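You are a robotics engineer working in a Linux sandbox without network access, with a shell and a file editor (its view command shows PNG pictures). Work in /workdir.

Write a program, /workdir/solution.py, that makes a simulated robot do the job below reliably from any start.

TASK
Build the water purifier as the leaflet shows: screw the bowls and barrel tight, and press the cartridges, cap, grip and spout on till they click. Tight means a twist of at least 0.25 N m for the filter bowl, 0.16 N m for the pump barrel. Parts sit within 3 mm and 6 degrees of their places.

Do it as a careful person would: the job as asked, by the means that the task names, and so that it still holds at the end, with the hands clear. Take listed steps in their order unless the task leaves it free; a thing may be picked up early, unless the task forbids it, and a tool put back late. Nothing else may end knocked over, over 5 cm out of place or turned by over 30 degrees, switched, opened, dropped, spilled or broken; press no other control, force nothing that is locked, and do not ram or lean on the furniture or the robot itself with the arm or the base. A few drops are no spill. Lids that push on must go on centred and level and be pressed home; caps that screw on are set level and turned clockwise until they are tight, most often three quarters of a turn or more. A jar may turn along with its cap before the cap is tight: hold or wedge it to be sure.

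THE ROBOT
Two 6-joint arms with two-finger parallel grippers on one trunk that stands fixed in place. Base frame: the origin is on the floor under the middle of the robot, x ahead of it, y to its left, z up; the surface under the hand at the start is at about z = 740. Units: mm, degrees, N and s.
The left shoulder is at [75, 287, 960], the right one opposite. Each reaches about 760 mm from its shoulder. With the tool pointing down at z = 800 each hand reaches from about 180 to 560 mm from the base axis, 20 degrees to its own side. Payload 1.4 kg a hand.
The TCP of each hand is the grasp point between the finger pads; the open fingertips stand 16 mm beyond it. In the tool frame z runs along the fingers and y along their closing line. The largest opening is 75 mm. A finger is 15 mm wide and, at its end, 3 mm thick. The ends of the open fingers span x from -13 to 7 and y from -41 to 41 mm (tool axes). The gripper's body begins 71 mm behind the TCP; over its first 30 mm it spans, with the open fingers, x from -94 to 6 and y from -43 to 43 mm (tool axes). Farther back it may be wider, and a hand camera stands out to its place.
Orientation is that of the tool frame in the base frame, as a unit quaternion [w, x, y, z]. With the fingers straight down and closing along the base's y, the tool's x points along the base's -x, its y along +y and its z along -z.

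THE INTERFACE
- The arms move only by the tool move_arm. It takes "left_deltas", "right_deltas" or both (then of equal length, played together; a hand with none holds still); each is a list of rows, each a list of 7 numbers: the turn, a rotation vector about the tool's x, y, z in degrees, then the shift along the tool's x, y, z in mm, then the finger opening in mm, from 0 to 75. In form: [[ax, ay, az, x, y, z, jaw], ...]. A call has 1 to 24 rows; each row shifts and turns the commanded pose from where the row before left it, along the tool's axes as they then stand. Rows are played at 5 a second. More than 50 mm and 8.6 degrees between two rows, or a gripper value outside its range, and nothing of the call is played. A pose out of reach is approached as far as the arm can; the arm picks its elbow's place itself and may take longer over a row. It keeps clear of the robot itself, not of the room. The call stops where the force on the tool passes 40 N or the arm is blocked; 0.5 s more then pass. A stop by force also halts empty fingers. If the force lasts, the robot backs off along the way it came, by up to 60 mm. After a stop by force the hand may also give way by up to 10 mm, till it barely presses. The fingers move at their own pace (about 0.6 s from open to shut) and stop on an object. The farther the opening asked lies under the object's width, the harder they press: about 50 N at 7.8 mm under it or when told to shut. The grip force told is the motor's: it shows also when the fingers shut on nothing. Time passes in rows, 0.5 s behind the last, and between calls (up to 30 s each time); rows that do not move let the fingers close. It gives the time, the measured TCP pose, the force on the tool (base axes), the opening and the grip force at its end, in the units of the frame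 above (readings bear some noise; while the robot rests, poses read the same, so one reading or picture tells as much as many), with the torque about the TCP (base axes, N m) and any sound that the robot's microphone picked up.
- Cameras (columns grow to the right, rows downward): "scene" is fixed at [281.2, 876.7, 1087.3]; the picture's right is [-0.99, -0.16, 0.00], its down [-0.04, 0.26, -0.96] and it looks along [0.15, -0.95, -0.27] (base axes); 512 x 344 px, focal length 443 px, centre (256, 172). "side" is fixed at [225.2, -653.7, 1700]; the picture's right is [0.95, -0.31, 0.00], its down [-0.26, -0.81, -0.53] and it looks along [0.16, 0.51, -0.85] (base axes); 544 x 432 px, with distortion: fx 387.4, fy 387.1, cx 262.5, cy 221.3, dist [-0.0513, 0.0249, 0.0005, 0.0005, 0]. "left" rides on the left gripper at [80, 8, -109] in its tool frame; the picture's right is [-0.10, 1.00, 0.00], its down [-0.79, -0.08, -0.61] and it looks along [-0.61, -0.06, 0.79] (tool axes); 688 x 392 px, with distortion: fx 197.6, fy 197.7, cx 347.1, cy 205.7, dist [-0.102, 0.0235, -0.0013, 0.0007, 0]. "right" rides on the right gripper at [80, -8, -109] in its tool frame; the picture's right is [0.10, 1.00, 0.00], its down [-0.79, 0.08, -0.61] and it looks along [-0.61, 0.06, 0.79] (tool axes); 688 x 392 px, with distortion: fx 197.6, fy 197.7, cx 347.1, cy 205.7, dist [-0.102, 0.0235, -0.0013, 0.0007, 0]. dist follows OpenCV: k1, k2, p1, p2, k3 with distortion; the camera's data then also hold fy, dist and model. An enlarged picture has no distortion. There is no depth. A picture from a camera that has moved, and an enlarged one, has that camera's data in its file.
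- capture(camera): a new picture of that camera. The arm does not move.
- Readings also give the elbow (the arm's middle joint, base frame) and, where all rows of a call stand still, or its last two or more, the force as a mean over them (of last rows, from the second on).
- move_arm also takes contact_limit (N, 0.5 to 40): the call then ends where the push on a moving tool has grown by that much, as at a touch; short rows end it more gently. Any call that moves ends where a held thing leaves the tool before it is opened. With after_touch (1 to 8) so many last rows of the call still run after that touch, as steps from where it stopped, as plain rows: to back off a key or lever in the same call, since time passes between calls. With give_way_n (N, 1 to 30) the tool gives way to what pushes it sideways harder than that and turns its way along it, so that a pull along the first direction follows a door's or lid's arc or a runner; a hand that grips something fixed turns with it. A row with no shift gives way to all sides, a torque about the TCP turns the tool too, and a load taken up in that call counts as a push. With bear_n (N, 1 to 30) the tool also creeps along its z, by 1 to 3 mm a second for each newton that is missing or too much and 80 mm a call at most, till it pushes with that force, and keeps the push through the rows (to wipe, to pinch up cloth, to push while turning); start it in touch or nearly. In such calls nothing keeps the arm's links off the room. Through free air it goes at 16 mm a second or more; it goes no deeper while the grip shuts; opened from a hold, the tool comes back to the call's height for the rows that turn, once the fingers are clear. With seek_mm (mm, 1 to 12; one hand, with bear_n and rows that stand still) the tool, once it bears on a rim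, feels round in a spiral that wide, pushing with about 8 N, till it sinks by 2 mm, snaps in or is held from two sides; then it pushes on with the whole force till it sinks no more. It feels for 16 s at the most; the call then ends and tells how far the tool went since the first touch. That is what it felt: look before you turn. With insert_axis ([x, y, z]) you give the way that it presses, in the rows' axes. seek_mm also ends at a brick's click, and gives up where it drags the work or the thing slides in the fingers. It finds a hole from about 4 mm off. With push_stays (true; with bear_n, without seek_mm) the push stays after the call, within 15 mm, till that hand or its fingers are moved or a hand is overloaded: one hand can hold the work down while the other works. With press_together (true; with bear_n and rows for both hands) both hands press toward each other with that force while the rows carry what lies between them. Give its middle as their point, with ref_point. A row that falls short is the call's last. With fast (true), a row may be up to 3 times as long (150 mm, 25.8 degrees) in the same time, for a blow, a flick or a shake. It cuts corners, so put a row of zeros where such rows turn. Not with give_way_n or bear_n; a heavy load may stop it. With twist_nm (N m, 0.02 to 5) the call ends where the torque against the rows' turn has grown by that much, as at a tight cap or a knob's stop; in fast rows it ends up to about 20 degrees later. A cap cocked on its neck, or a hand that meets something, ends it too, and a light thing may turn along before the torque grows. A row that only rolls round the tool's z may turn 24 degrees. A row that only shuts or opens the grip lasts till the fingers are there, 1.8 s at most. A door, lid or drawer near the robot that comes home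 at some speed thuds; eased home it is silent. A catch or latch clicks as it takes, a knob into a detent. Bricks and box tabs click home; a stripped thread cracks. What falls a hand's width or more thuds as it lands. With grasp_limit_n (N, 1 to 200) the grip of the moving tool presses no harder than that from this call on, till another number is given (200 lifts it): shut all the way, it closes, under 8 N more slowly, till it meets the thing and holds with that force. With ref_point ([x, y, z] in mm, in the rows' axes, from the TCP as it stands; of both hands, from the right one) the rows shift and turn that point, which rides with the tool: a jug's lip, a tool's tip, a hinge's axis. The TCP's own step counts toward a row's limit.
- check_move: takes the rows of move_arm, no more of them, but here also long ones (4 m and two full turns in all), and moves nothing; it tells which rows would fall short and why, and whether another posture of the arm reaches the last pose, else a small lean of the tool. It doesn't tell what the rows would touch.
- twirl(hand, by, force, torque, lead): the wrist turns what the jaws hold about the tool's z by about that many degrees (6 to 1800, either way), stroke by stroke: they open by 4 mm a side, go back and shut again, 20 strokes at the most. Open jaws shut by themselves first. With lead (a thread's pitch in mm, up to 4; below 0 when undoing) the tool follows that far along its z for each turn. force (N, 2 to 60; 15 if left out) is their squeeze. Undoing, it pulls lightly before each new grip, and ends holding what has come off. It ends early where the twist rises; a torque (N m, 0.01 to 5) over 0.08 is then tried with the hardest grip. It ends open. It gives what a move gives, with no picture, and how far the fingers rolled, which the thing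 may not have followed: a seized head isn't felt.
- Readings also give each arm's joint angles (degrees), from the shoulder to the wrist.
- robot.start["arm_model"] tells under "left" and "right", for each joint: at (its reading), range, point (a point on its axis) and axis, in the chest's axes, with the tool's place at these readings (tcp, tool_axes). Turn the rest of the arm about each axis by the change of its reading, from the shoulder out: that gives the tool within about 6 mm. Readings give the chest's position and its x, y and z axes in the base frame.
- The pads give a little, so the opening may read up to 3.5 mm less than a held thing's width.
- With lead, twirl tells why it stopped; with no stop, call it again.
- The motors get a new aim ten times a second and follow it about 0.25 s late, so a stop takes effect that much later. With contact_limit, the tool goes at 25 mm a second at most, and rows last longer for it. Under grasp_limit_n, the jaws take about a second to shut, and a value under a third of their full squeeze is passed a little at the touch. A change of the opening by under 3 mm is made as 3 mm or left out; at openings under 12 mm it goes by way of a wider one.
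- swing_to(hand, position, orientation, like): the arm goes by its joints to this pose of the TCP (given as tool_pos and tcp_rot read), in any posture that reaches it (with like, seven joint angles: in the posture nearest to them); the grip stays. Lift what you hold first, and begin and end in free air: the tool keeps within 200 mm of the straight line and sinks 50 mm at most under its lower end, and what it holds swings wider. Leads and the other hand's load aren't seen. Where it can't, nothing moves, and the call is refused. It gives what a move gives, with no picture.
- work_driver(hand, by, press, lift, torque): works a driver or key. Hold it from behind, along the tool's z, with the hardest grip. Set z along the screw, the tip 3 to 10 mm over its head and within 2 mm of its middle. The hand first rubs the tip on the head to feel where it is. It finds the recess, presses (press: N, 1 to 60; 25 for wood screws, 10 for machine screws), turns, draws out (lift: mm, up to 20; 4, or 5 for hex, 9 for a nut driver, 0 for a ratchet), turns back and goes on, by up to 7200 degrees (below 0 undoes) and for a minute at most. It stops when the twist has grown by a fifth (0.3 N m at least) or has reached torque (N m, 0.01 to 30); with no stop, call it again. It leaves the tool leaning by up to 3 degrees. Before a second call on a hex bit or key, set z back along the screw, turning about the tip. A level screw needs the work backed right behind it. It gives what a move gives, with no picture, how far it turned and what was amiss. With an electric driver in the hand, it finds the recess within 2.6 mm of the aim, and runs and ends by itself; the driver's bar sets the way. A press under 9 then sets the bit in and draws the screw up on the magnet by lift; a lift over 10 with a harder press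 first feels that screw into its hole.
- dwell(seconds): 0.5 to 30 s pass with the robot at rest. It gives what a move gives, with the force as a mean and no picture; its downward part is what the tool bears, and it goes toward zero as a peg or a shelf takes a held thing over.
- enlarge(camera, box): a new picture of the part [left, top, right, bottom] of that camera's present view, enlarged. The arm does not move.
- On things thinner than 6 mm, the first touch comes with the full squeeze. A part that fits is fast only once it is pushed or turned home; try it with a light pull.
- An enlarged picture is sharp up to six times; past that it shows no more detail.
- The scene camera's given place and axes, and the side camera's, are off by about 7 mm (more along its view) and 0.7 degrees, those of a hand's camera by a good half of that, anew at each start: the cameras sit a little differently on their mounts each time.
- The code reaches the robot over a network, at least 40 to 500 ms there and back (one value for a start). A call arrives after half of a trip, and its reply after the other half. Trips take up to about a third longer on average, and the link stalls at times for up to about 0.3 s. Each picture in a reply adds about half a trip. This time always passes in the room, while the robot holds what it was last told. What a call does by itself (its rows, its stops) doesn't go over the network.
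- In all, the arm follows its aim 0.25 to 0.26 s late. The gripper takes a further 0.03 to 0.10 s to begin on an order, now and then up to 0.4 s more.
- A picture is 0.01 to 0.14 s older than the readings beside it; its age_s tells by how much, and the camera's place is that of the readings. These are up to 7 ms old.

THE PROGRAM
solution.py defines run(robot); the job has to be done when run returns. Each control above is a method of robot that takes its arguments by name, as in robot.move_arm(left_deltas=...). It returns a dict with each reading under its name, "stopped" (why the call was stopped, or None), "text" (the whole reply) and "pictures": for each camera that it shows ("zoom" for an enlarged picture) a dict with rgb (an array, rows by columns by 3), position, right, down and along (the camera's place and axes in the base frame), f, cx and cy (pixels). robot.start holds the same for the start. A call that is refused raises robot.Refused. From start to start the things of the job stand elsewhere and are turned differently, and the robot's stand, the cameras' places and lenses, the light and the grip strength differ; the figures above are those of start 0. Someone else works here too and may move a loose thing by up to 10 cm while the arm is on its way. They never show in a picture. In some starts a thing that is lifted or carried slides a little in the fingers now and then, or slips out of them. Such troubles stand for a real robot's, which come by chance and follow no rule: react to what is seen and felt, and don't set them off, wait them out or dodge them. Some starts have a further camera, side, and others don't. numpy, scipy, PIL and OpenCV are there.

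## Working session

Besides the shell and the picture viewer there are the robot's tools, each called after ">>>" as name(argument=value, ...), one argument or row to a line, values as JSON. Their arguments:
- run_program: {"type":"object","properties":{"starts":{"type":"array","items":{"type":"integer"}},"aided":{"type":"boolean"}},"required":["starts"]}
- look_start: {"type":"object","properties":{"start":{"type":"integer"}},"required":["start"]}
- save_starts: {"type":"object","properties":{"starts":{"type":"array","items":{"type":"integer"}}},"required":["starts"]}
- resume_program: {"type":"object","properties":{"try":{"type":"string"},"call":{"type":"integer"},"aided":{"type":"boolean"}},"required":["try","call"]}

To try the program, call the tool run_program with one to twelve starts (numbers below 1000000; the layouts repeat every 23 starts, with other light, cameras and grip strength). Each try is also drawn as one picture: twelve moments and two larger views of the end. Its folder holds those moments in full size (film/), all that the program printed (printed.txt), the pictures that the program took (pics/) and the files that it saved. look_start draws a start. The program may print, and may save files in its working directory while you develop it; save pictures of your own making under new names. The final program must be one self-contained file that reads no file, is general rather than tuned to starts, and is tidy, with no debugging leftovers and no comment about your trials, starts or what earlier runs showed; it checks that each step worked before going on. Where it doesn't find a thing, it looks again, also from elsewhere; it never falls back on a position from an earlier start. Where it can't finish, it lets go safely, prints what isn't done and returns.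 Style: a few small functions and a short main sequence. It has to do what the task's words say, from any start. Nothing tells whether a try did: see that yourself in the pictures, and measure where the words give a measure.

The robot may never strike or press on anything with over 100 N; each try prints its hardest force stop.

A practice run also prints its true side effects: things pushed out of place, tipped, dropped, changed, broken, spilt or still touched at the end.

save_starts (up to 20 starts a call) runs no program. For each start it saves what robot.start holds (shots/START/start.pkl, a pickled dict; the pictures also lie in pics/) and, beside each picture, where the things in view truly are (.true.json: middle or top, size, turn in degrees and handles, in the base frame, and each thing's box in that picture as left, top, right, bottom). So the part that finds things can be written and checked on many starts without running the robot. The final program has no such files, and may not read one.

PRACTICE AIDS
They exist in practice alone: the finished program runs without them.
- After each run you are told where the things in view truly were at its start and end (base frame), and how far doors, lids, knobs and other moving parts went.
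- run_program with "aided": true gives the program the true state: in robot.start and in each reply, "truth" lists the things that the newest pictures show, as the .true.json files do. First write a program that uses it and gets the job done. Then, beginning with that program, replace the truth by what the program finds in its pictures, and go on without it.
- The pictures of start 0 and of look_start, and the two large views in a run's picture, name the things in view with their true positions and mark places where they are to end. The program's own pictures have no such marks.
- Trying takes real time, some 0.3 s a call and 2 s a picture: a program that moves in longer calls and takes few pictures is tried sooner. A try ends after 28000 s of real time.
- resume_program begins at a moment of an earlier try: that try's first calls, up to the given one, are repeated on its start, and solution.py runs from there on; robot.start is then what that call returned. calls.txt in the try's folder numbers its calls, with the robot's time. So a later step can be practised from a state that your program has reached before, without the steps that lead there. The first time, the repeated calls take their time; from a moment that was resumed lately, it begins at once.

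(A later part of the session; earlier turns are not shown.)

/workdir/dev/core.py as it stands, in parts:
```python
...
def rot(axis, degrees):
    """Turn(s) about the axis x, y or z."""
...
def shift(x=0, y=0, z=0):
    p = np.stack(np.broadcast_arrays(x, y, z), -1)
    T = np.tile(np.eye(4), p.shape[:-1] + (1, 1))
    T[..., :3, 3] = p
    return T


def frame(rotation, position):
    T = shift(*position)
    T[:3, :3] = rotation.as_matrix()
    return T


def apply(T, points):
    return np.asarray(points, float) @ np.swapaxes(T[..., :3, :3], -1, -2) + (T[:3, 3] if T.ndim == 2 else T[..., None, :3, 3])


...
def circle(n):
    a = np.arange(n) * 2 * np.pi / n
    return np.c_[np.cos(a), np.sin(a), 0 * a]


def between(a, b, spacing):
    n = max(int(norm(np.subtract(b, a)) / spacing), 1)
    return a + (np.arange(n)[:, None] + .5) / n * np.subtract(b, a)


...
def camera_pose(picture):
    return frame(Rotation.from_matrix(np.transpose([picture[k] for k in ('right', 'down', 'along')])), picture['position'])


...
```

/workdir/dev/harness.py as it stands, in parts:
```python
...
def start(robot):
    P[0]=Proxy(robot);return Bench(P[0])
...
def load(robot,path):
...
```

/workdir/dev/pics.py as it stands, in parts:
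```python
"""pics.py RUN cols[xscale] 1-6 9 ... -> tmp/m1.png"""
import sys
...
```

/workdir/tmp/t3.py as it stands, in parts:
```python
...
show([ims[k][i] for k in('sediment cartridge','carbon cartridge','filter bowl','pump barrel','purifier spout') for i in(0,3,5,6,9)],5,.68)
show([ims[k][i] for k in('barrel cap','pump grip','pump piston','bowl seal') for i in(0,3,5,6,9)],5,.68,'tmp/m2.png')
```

View /workdir/runs/056_start16/film.png

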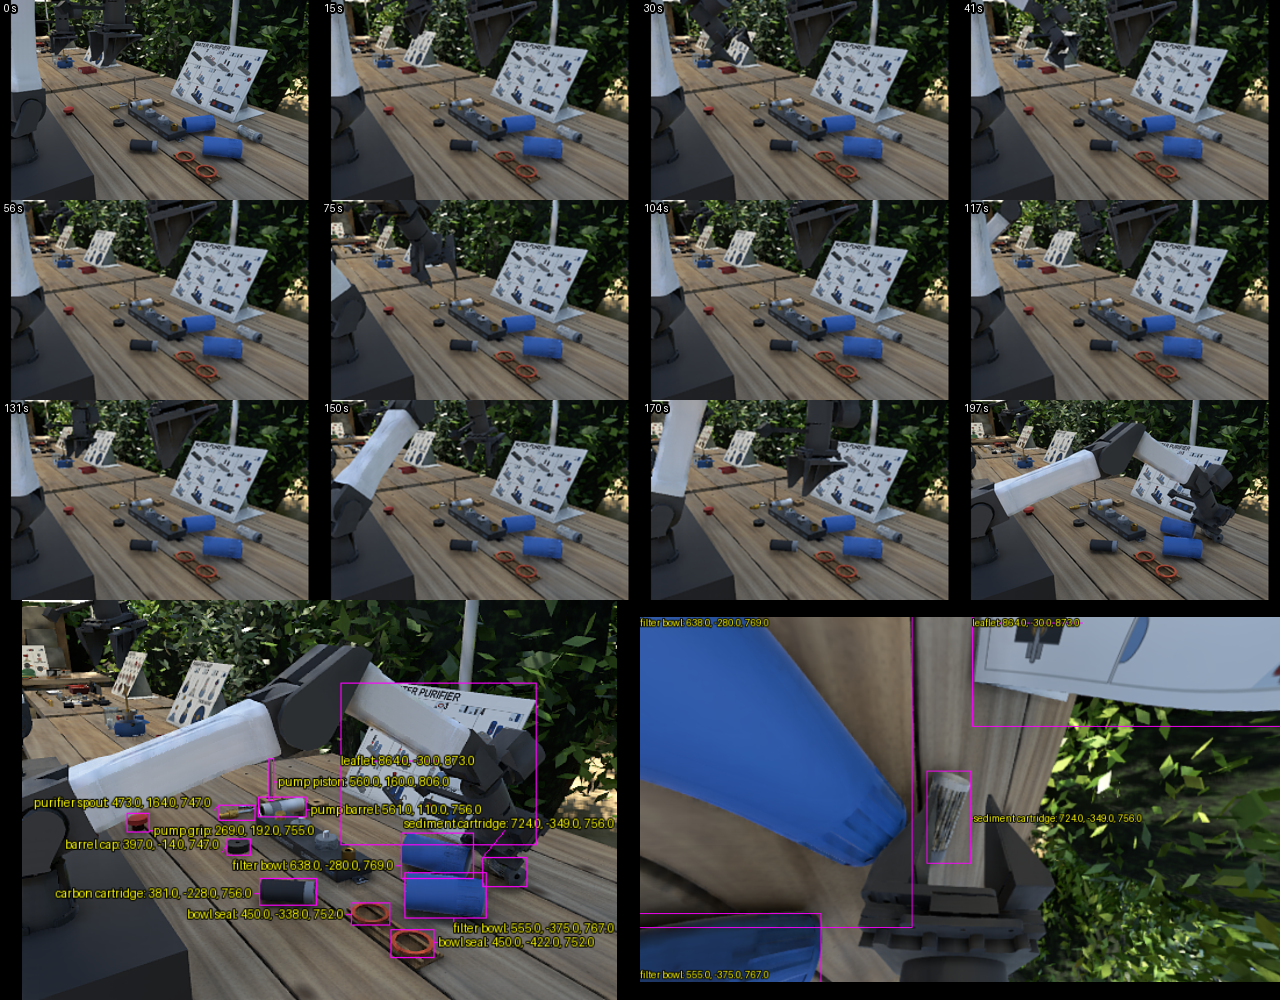

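View /workdir/runs/056_start15/film.png

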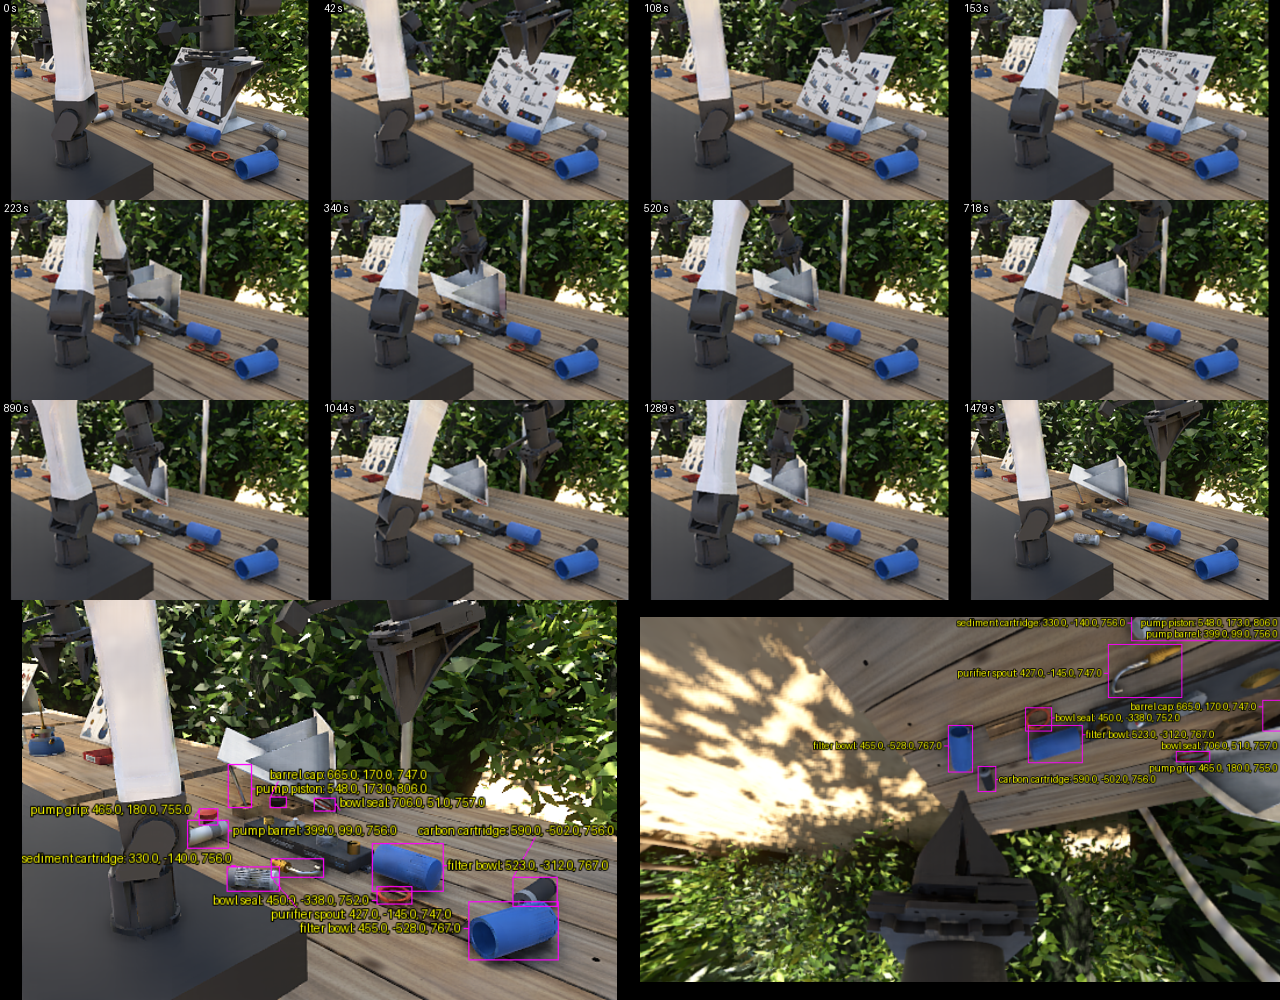

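View /workdir/runs/056_start21/film.png

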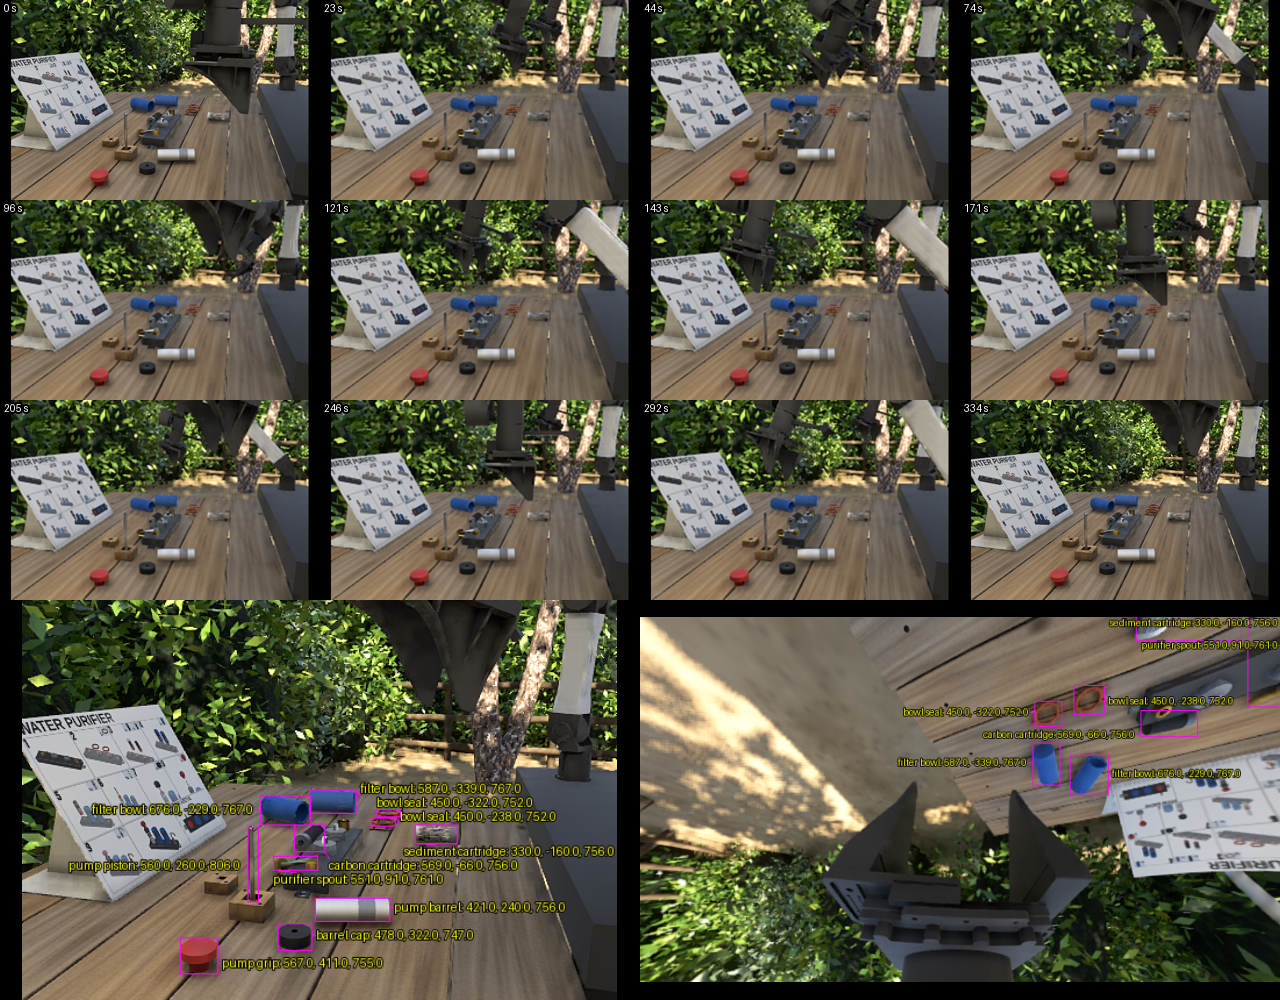

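>>> save_starts(
  starts=[15,16,17,18,19,20,21,22,38,39,40,41,42,43,44,45,61,84,107,130],
)

```text
shots/15: start.pkl, pics/000_scene.true.json, pics/000_right.true.json, pics/000_left.true.json, pics/000_side.true.json
shots/16: start.pkl, pics/000_scene.true.json, pics/000_right.true.json, pics/000_left.true.json, pics/000_side.true.json
shots/17: start.pkl, pics/000_scene.true.json, pics/000_right.true.json, pics/000_left.true.json, pics/000_side.true.json
shots/18: start.pkl, pics/000_scene.true.json, pics/000_right.true.json, pics/000_left.true.json, pics/000_side.true.json
shots/19: start.pkl, pics/000_scene.true.json, pics/000_right.true.json, pics/000_left.true.json, pics/000_side.true.json
shots/20: start.pkl, pics/000_scene.true.json, pics/000_right.true.json, pics/000_left.true.json, pics/000_side.true.json
shots/21: start.pkl, pics/000_scene.true.json, pics/000_right.true.json, pics/000_left.true.json, pics/000_side.true.json
shots/22: start.pkl, pics/000_scene.true.json, pics/000_right.true.json, pics/000_left.true.json, pics/000_side.true.json
shots/38: start.pkl, pics/000_scene.true.json, pics/000_right.true.json, pics/000_left.true.json, pics/000_side.true.json
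shots/39: start.pkl, pics/000_scene.true.json, pics/000_right.true.json, pics/000_left.true.json, pics/000_side.true.json
shots/40: start.pkl, pics/000_scene.true.json, pics/000_right.true.json, pics/000_left.true.json, pics/000_side.true.json
shots/41: start.pkl, pics/000_scene.true.json, pics/000_right.true.json, pics/000_left.true.json, pics/000_side.true.json
shots/42: start.pkl, pics/000_scene.true.json, pics/000_right.true.json, pics/000_left.true.json, pics/000_side.true.json
shots/43: start.pkl, pics/000_scene.true.json, pics/000_right.true.json, pics/000_left.true.json, pics/000_side.true.json
shots/44: start.pkl, pics/000_scene.true.json, pics/000_right.true.json, pics/000_left.true.json, pics/000_side.true.json
shots/45: start.pkl, pics/000_scene.true.json, pics/000_right.true.json, pics/000_left.true.json, pics/000_side.true.json
shots/61: start.pkl, pics/000_scene.true.json, pics/000_right.true.json, pics/000_left.true.json, pics/000_side.true.json
shots/84: start.pkl, pics/000_scene.true.json, pics/000_right.true.json, pics/000_left.true.json, pics/000_side.true.json
shots/107: start.pkl, pics/000_scene.true.json, pics/000_right.true.json, pics/000_left.true.json, pics/000_side.true.json
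shots/130: start.pkl, pics/000_scene.true.json, pics/000_right.true.json, pics/000_left.true.json, pics/000_side.true.json
```

```bash
cd /workdir; ls shots; python3 - <<'E'
import json,glob,os
for s in sorted(map(int,os.listdir('shots')),key=lambda s:(s%23,s)):
    L=None;cams=[]
    for f in glob.glob(f'shots/{s}/pics/*.true.json'):
        t=json.load(open(f));t=t if isinstance(t,list) else t.get('things',t)
        for x in t:
            if 'leaflet' in x['name']: L=x;cams.append(f.split('_')[-1].split('.')[0])
    print(s,s%23,L and {k:v for k,v in L.items() if k not in('box','name')},cams)
E
python3 - <<'E'
import json,glob
n=set()
for f in glob.glob('/workdir/shots/*/pics/*.true.json'):
    t=json.load(open(f));t=t if isinstance(t,list) else t.get('things',t)
    n|={x['name'] for x in t}
print(n)
E
```

```text
0
1
10
107
11
12
13
130
14
15
16
17
18
19
2
20
21
22
3
38
39
4
40
41
42
43
44
45
5
6
61
7
8
84
9
0 0 None []
1 1 None []
2 2 None []
3 3 None []
4 4 None []
5 5 None []
6 6 None []
7 7 None []
8 8 None []
9 9 None []
10 10 None []
11 11 None []
12 12 None []
13 13 None []
14 14 None []
15 15 None []
38 15 None []
61 15 None []
84 15 {'centre': [739.0, -150.0, 873.0], 'size': [420.0, 193.0, 265.0], 'yaw': -102.0, 'tilt': 0, 'foot_top_z': [740.0, 1005.0]} ['side', 'scene', 'right', 'left']
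107 15 None []
130 15 None []
16 16 None []
39 16 None []
17 17 None []
40 17 None []
18 18 None []
41 18 None []
19 19 None []
42 19 None []
20 20 None []
43 20 None []
21 21 None []
44 21 None []
22 22 None []
45 22 None []
{'barrel cap', 'pump barrel', 'purifier spout', 'pump grip', 'pump piston', 'sediment cartridge', 'carbon cartridge', 'leaflet', 'bowl seal', 'filter bowl'}
```

```bash
cd /workdir; python3 - <<'E'
import cv2,numpy as np
ims=[]
for s in list(range(23))+[84]:
    im=cv2.resize(cv2.imread(f'shots/{s}/pics/000_scene.png'),(320,215),interpolation=cv2.INTER_AREA);cv2.putText(im,str(s),(3,20),0,.7,(0,255,255),2);ims.append(im)
cv2.imwrite('tmp/m1.png',np.vstack([np.hstack(ims[i:i+4]) for i in range(0,24,4)]))
a=[cv2.imread(f'shots/84/pics/000_{c}.png') for c in('scene','side','left','right')]
a=[cv2.copyMakeBorder(x,0,432-x.shape[0],0,688-x.shape[1],0) for x in a]
cv2.imwrite('tmp/m2.png',np.vstack([np.hstack(a[:2]),np.hstack(a[2:])]))
E
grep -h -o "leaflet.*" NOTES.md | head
```

```text
(no output)
```

View /workdir/tmp/m1.png

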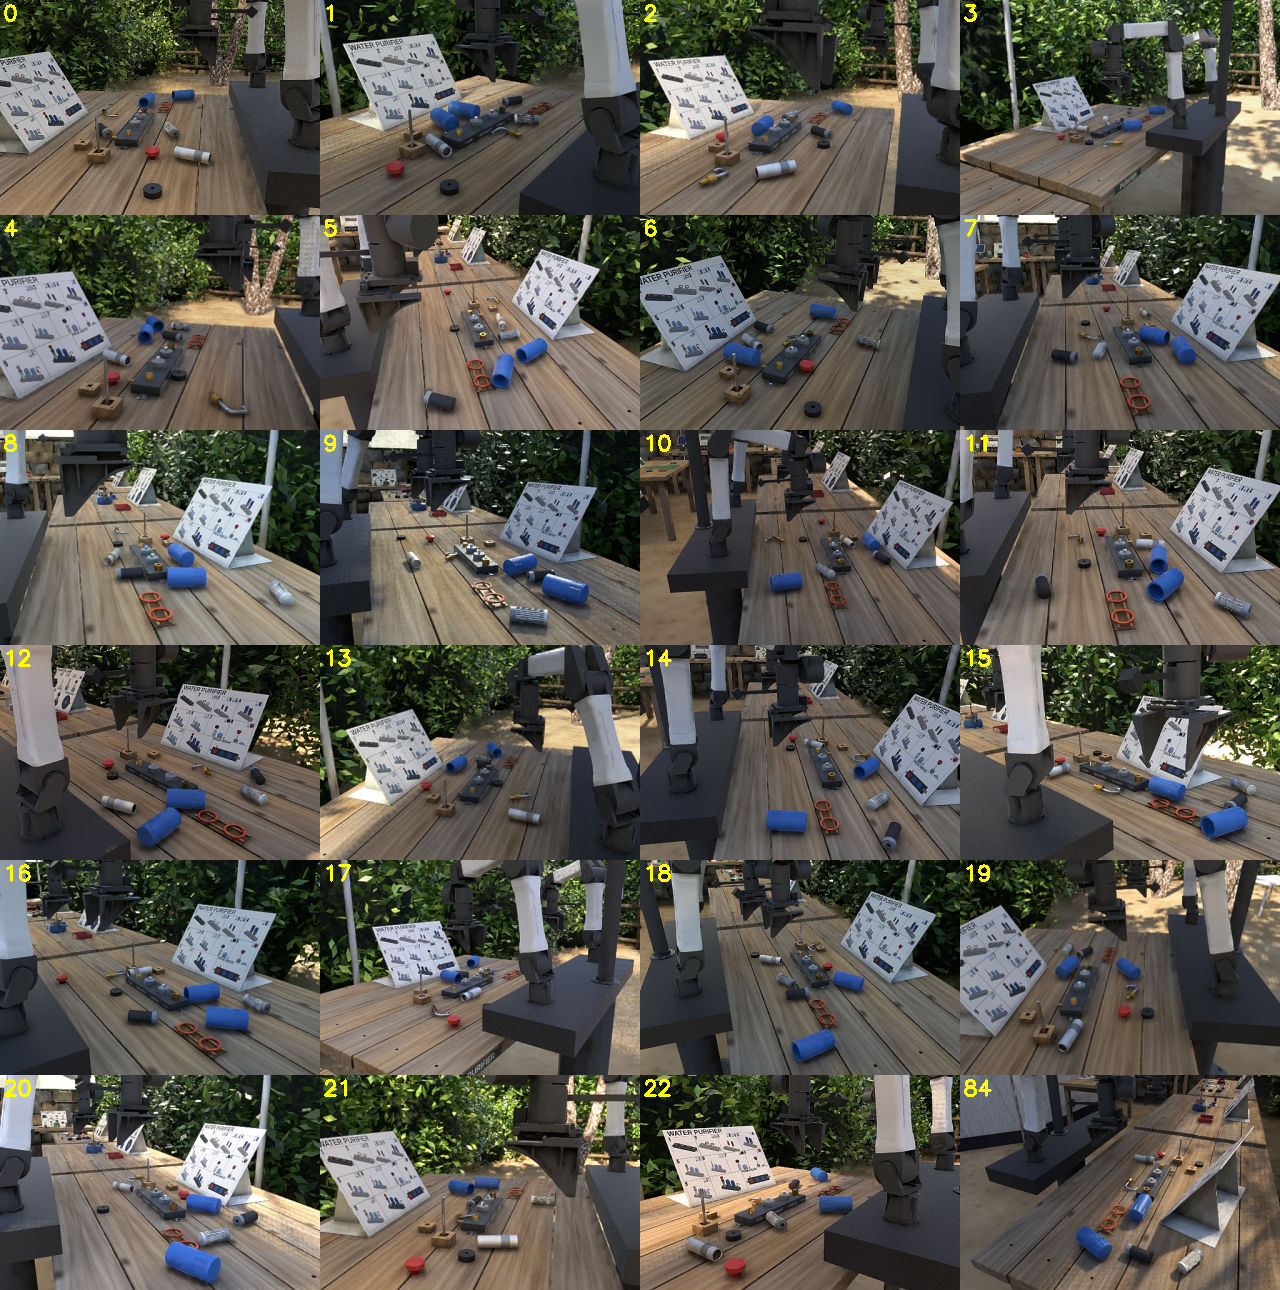

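View /workdir/tmp/m2.png

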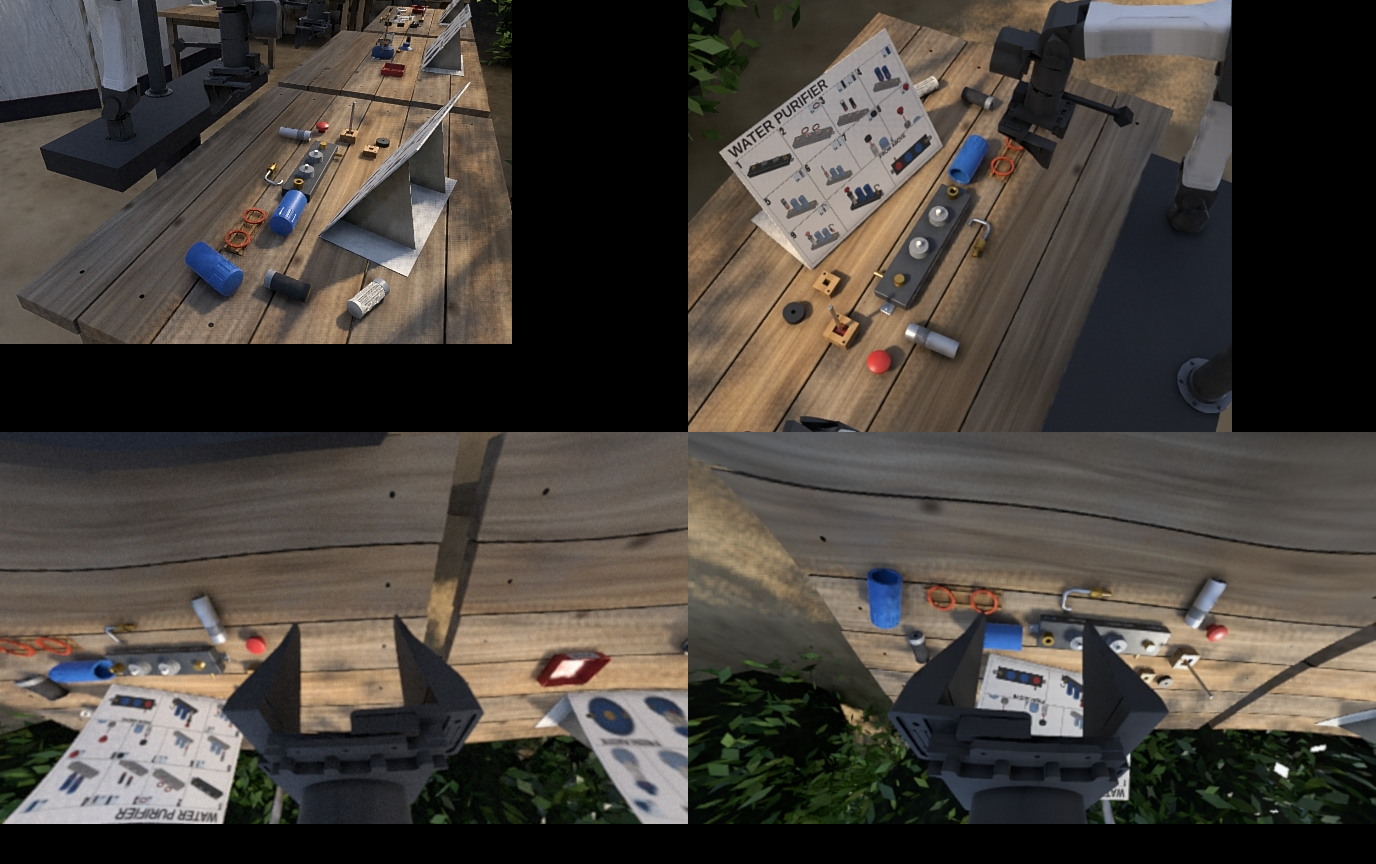

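```bash
cd /workdir; tail -4 runs/056_start16/calls.txt; cat > dev/raw.py <<'E'
import sys,glob,cv2,numpy as np,json
run,cols=sys.argv[1],int(sys.argv[2]);fs=sorted(glob.glob(f'/workdir/runs/{run}/pics/*_zoom.png'),key=lambda f:int(f.split('/')[-1].split('_')[0]))
num=lambda f:int(f.split('/')[-1].split('_')[0]);sel=[]
for a in sys.argv[3:]:
    lo,hi=(a.split('-')*2)[:2] if '-' not in a else a.split('-');sel+=[f for f in fs if int(lo)<=num(f)<=int(hi)]
W=1200//cols;H=W*9//16;ims=[]
for f in sel:
    im=cv2.imread(f);k=min(W/im.shape[1],H/im.shape[0]);im=cv2.resize(im,None,fx=k,fy=k,interpolation=cv2.INTER_AREA)[:H,:W]
    im=cv2.copyMakeBorder(im,0,H-im.shape[0],0,W-im.shape[1],0);cv2.putText(im,str(num(f)),(2,16),0,.55,(0,255,0),2);ims.append(im)
    j=json.load(open(f[:-3]+'json'));print(num(f),np.round(j['position']),np.round(j['along'],2),end='; ')
ims+=[ims[0]*0]*(-len(ims)%cols)
cv2.imwrite('/workdir/tmp/m1.png',np.vstack([np.hstack(ims[i:i+cols]) for i in range(0,len(ims),cols)]))
E
python3 dev/raw.py 056_start16 4 92-118
```

```text
94 192.2 s move_arm
95 193.7 s move_arm
96 193.9 s enlarge
97 196.2 s move_arm
92 [ 400. -149. 1062.] [ 0.79  0.28 -0.55]; 93 [ 400. -149. 1062.] [ 0.79  0.28 -0.55]; 96 [ 426. -350. 1048.] [ 0.79 -0.11 -0.61]; 97 [ 426. -350. 1048.] [ 0.79 -0.11 -0.61]; 98 [ 426. -350. 1048.] [ 0.79 -0.11 -0.61]; 99 [ 426. -350. 1048.] [ 0.79 -0.11 -0.61]; 100 [ 426. -350. 1048.] [ 0.79 -0.11 -0.61]; 102 [ 286. -322. 1084.] [ 0.55 -0.08 -0.83]; 103 [ 286. -322. 1084.] [ 0.55 -0.08 -0.83]; 104 [ 286. -322. 1084.] [ 0.55 -0.08 -0.83]; 106 [ 286. -322. 1084.] [ 0.55 -0.08 -0.83]; 107 [ 286. -322. 1084.] [ 0.55 -0.08 -0.83]; 108 [ 286. -322. 1084.] [ 0.55 -0.08 -0.83]; 110 [ 244. -117. 1074.] [ 0.48  0.38 -0.79]; 111 [ 244. -117. 1074.] [ 0.48  0.38 -0.79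]; 115 [ 648. -241.  911.] [ 0.5  -0.58 -0.65]; 118 [ 641. -247.  885.] [ 0.5  -0.58 -0.65]; 
```

View /workdir/tmp/m1.png

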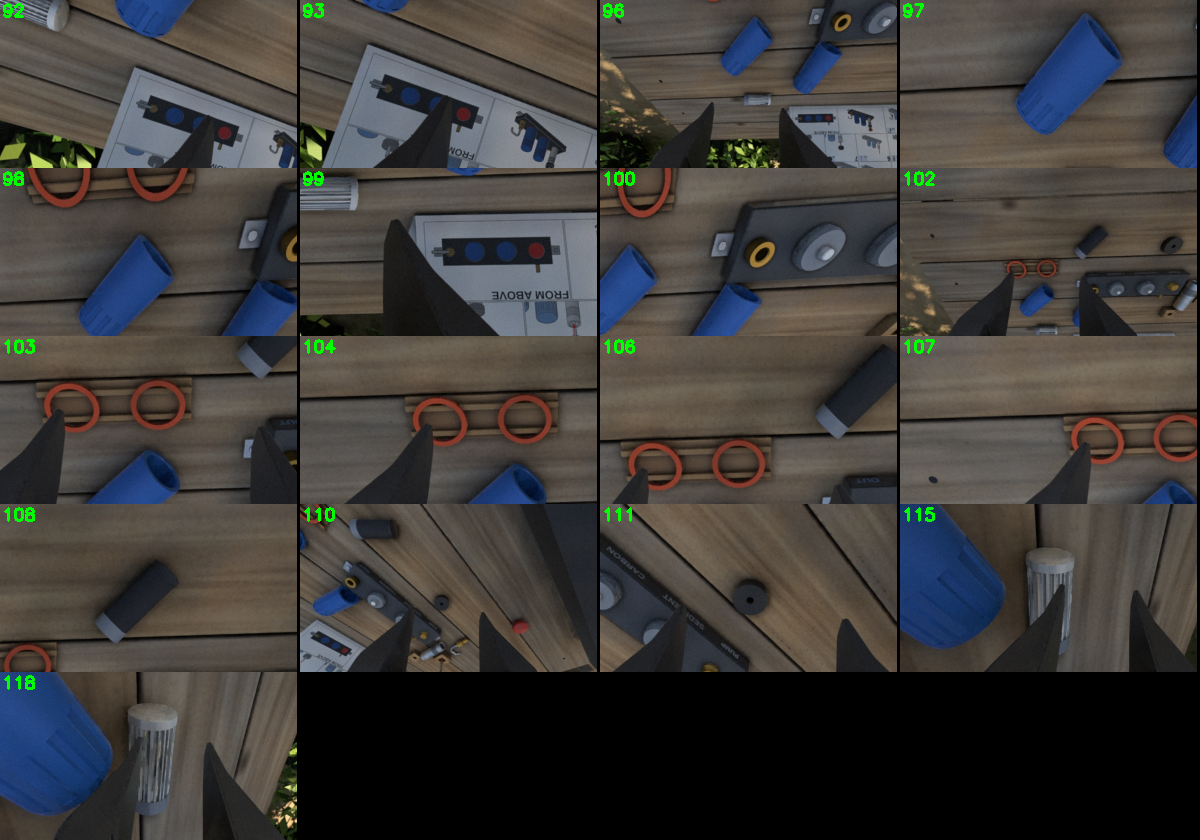

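```bash
cd /workdir; cat > dev/t_leaf0.py <<'E'
from core import *
import pickle
s=pickle.load(open('/workdir/shots/84/start.pkl','rb'))
T=shift(739,-150,740)@rot('z',-102+90)
C=apply(T,[(-96,-210,2),(-96,210,2),(92,210,265),(92,-210,265)]);F=apply(T,[(-96,-210,2),(-96,210,2),(96,210,2),(96,-210,2)])
out=[]
for c in('scene','side','left','right'):
    p=s['pictures'][c];L=apply(inv(camera_pose(p)),np.r_[np.vstack([between(a,b,12) for P in (C,F) for a,b in zip(P,np.roll(P,1,0))])])
    px=cv2.projectPoints(L,np.zeros(3),np.zeros(3),np.array([[p['f'],0,p['cx']],[0,p['f'],p['cy']],[0,0,1.]]),np.array(p.get('dist',[0.]*5),float))[0][:,0]
    im=p['rgb'][...,::-1].copy()
    for u,v in px: cv2.circle(im,(int(u),int(v)),1,(0,255,255),-1)
    out.append(cv2.copyMakeBorder(im,0,432-im.shape[0],0,688-im.shape[1],0))
cv2.imwrite('/workdir/tmp/m2.png',np.vstack([np.hstack(out[:2]),np.hstack(out[2:])]))
E
cd dev; python3 t_leaf0.py; cat dry.py
```

```text
"""dry.py SEED...: planning-only run. seed<15: true layout, else random layout"""
import sys,io,contextlib,traceback
from dbg import *
import core
def layout(seed):
    if seed<15: return true_bench(seed,seed%2)
    r=np.random.default_rng(seed);B=true_bench(int(r.integers(15)))
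    loose=[p for p in B.parts if p.name not in('seal','piston')]
    for p in loose: p.pose=None
    st=B.arms[0].stand
    for p in loose:
        rel=B.relief()
        while 1:
            y=r.uniform(-460,130) if p.name[-4:] in('idge','bowl') else r.uniform(-180,470)
            T=shift(r.uniform(255+st[0],215),y)@rot('z',r.uniform(0,360))@p.rests[int(p.keyed)];pts=apply(T,p.shape.skin)
            if B.distance(pts.mean(0))<705 and abs(y-st[1])<540 and rel.clearance(pts*[1,1,0]+[0,0,9.9])>=9.8: p.pose=T;break
    return B
def dry(seed,verbose=False):
    B=layout(seed);r=np.random.default_rng(seed);L=[];true={p:p.pose for p in B.parts}
    for p in B.parts: p.pose=twist(np.r_[0,0,r.normal(0,1.5),r.normal(0,2.5,2),0],p.middle)@p.pose
    def note(tag,*a,**k):
        if verbose: print(tag,{a:np.round(b,1) if not isinstance(b,(str,type(None))) else b for a,b in k.items()})
        if tag=='way' and k['room']<15: L.append('w%d'%k['room'])
        if tag=='gripped': L.append('g')
        if tag=='rake': L.append('r');note.way=k['way']
        if tag=='RETRY': L.append('[%s @%s]'%(k['why'][4:],'>'.join(f.name for f in traceback.extract_tb(sys.exc_info()[2])[2:])))
    def send(a,aims,**o):
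        a.aim=aims[-1];a.q=aims[-1]-a.lead+r.normal(0,.1,6);a.aim=a.q+a.lead
        a.gap=a.jaw if not a.part else a.part.widths[norm(a.part.spots[:,:3,3]-inv(a.hold)[:3,3],axis=1).argmin()]
        a.torque=np.array([0,0,float(r.random()<.15)]);return dict(stopped=None,text='')
    def push(a,T,point,most,rise=0):
        if a.part:
            p=a.part;z=(T@a.hold)[2,3]
            floor=z+4 if most==1 else p.seat[2,3]+(0 if most>20 or p.name=='piston' else 4)
            T=shift(z=max(floor-z,0))@T;p.fast|=most>20
        a.lead=a.lead*0;a.lean(a.joints(T))
    def look_again(b,a,p):
        off=norm(apply(true[p],p.shape.skin)-apply(p.pose,p.shape.skin),axis=1).max();p.pose=true[p];return off
    def measure_hold(a,view=None):
        if r.random()<(.12 if view is None else 0) and a.part.name!='seal':
            a.hold=twist(np.r_[0,r.normal(0,8),0,r.uniform(0,15)*unit(a.pose[2,:3]*[-1,0,-1])])@a.hold;L.append('~')
    def survey(b,hint=None):
        for p in b.missing():
            if L[-1]=='r':
                a=min(b.arms,key=lambda a:norm((a.pose-true[p])[:3,3]));true[p]=shift(*unit((a.shoulder-true[p][:3,3])*[1,1,0])*max(note.way-12,10))@true[p]
            if min(abs(true[p][2,2]-x[2,2]) for x in p.rests)>.02 or p.keyed and abs(true[p][2,0])>.2: true[p]=shift(*true[p][:2,3])@rot('z',r.uniform(0,360))@p.rests[0]
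            p.pose=true[p]
    _let=LET
    def let_go(a,pose): true[a.part]=twist(np.r_[0,0,0,r.normal(0,2,2)*(not a.part.placed),0])@pose;_let(a,pose)
    def see_seal(b,a,p):
        h=15*(r.random()<.6);p.pose=p.seat@shift(z=-22+h*.6)@rot('z',r.uniform(0,360))@rot('x',h);return h
    core.__dict__.update(note=note,look_again=look_again,measure_hold=measure_hold,survey=survey,let_go=let_go,see_seal=see_seal,sight=lambda*a:None,see_placed=lambda*a:0)
    Arm.send,Arm.push=send,push
    Strokes.aims=lambda s,angles,f:list(s.arm.joints(s.tools(angles)));Strokes.resists=lambda*a:True
    for a in B.arms: a.q=a.aim=parking(a)*1.;a.offset=r.normal(0,1.5,6)
    t=time.time();ok='OK'
    try:
      with contextlib.redirect_stdout(sys.stdout if verbose else io.StringIO()):
        for step,p in itertools.product((fetch,install),B.parts):
            n=len(L)
            if verbose: print('===',step.__name__,p.name)
            try: persist(step,B,p)
            finally:
                if len(L)>n: L.insert(n,' '+(p.name[:3].upper() if step is install else p.name[:3])+':')
        for a in B.arms: travel(B,a,a.pose_at(parking(a)))
    except Failed as f: ok='FAIL'
    except Exception: ok='EXC '+traceback.format_exc()[-400:]
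    print(seed,ok,'%ds'%(time.time()-t),''.join(k if n==1 or len(k)<3 and 0 else k+'*%d'%n for k,g in itertools.groupby(L) for n in [len(list(g))]),flush=True);return B
LET=core.let_go
if __name__=='__main__':
    for s in sys.argv[1:]: dry(int(s.strip('v')),'v' in s)
```

View /workdir/tmp/m2.png

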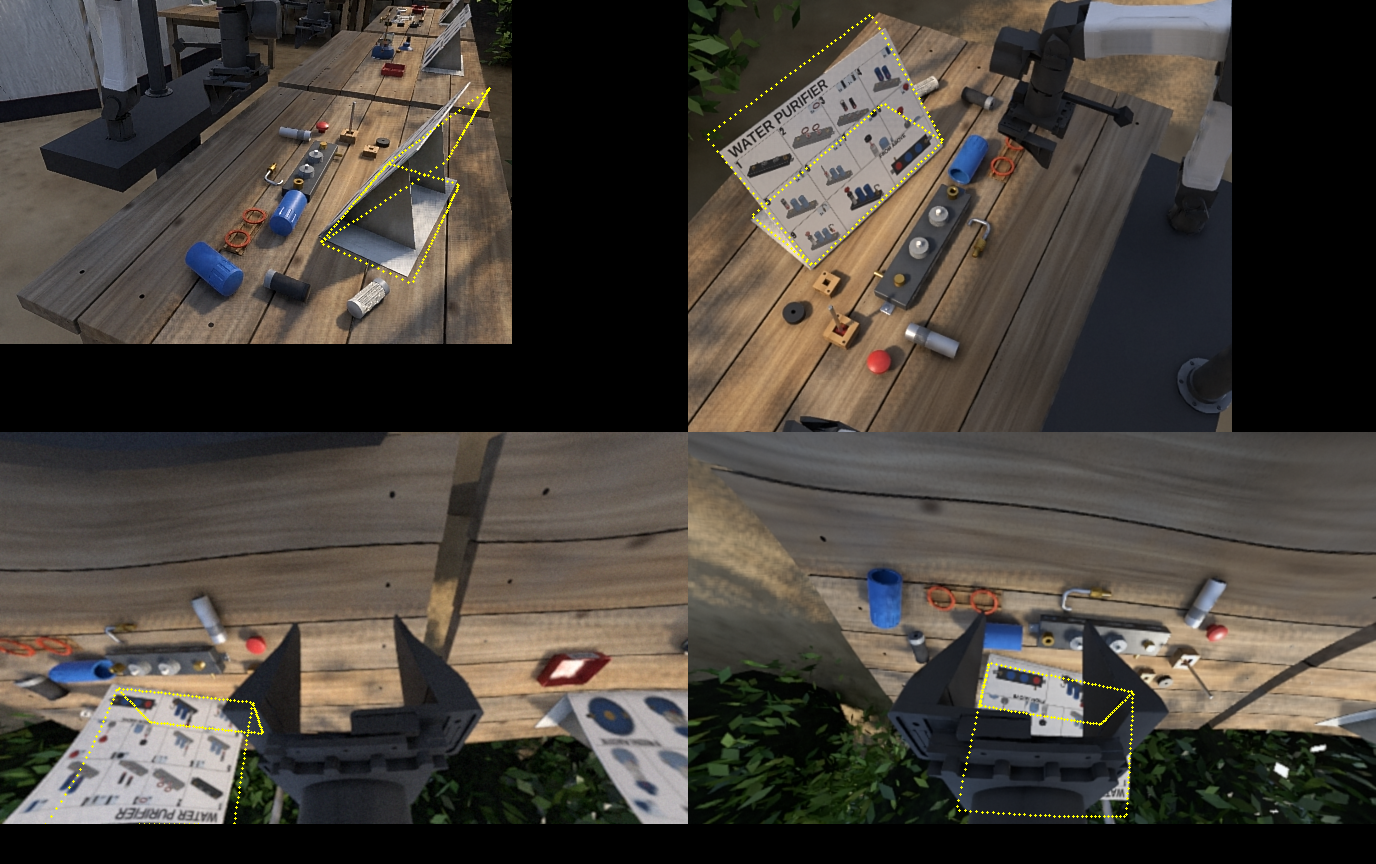

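```bash
cd /workdir; python3 - <<'E'
import json,glob,os,collections
D=collections.defaultdict(list)
for s in sorted(map(int,os.listdir('shots')),key=lambda s:(s%23,s)):
    T={}
    for f in glob.glob(f'shots/{s}/pics/*.true.json'):
        t=json.load(open(f));t=t if isinstance(t,list) else t.get('things',t)
        for x in t: T[x['name'],tuple(x['centre'])]=x
    for x in T.values(): D[x['name'],round(x['centre'][2]/2)*2,round(x['tilt']/4)*4,tuple(round(z/2)*2 for z in x['foot_top_z'])].append(s)
for k,v in sorted(D.items()): print(k,len(v),v if len(v)<6 else '')
E
python3 - <<'E'
import glob,json,numpy as np
for f in sorted(glob.glob('/workdir/runs/056_start21/pics/*_zoom.json')):
    j=json.load(open(f));p=np.array([551,91,761])-j['position'];l=[p@j[k] for k in('right','down','along')]
    u,v=j['cx']+j['f']*l[0]/l[2],j['cy']+j['f']*l[1]/l[2]
    if 120<u<570 and 70<v<320 and j['f']>700: print(f[-13:-10],end=' ')
E
```

```text
('barrel cap', 748, 0, (740, 756)) 35 
('bowl seal', 752, 0, (750, 754)) 70 
('carbon cartridge', 756, 88, (736, 776)) 1 [13]
('carbon cartridge', 756, 88, (740, 772)) 34 
('filter bowl', 768, 88, (740, 794)) 70 
('leaflet', 872, 0, (740, 1004)) 1 [84]
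('pump barrel', 756, 88, (734, 780)) 1 [10]
('pump barrel', 756, 88, (736, 776)) 1 [14]
('pump barrel', 756, 88, (740, 772)) 33 
('pump grip', 756, 0, (740, 772)) 35 
('pump piston', 806, 0, (744, 868)) 35 
('purifier spout', 748, 92, (732, 760)) 33 
('purifier spout', 760, 72, (736, 788)) 2 [21, 44]
('sediment cartridge', 756, 88, (732, 780)) 2 [10, 13]
('sediment cartridge', 756, 88, (740, 772)) 33 
083 088 092 104 123 135 138 143 150 163 168 
```

```bash
cd /workdir; python3 dev/raw.py 056_start21 3 83 88 92 104 123 135 138 143 163 >/dev/null; grep -h -A22 spout shots/21/pics/000_scene.true.json | tr -d ' \n' | cut -c1-300; echo; awk '{t=$2} {n++} END{}' /dev/null; python3 - <<'E'
# where in time were the long bowl attempts in 17
import glob,json,numpy as np
print(sorted(glob.glob('/workdir/runs/056_start17/film/*')))
E
```

```text
{"time_s":0.0,"things":[{"name":"bowlseal","centre":[450.0,-238.0,752.0],"size":[53.0,53.0,4.0],"yaw":-90.0,"tilt":0,"foot_top_z":[750.0,754.0],"box":[300,187,321,194]},{"name":"bowlseal","centre":[450.0,-322.0,752.0],"size":[53.0,53.0,4.0],"yaw":-90.0,"tilt":0,"foot_top_z":[750.0,754.0],"box":[305,

['/workdir/runs/056_start17/film/00_0s.png', '/workdir/runs/056_start17/film/01_54s.png', '/workdir/runs/056_start17/film/02_130s.png', '/workdir/runs/056_start17/film/03_222s.png', '/workdir/runs/056_start17/film/04_342s.png', '/workdir/runs/056_start17/film/05_534s.png', '/workdir/runs/056_start17/film/06_816s.png', '/workdir/runs/056_start17/film/07_1003s.png', '/workdir/runs/056_start17/film/08_1237s.png', '/workdir/runs/056_start17/film/09_1529s.png', '/workdir/runs/056_start17/film/10_1984s.png', '/workdir/runs/056_start17/film/11_2432s.png']
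```

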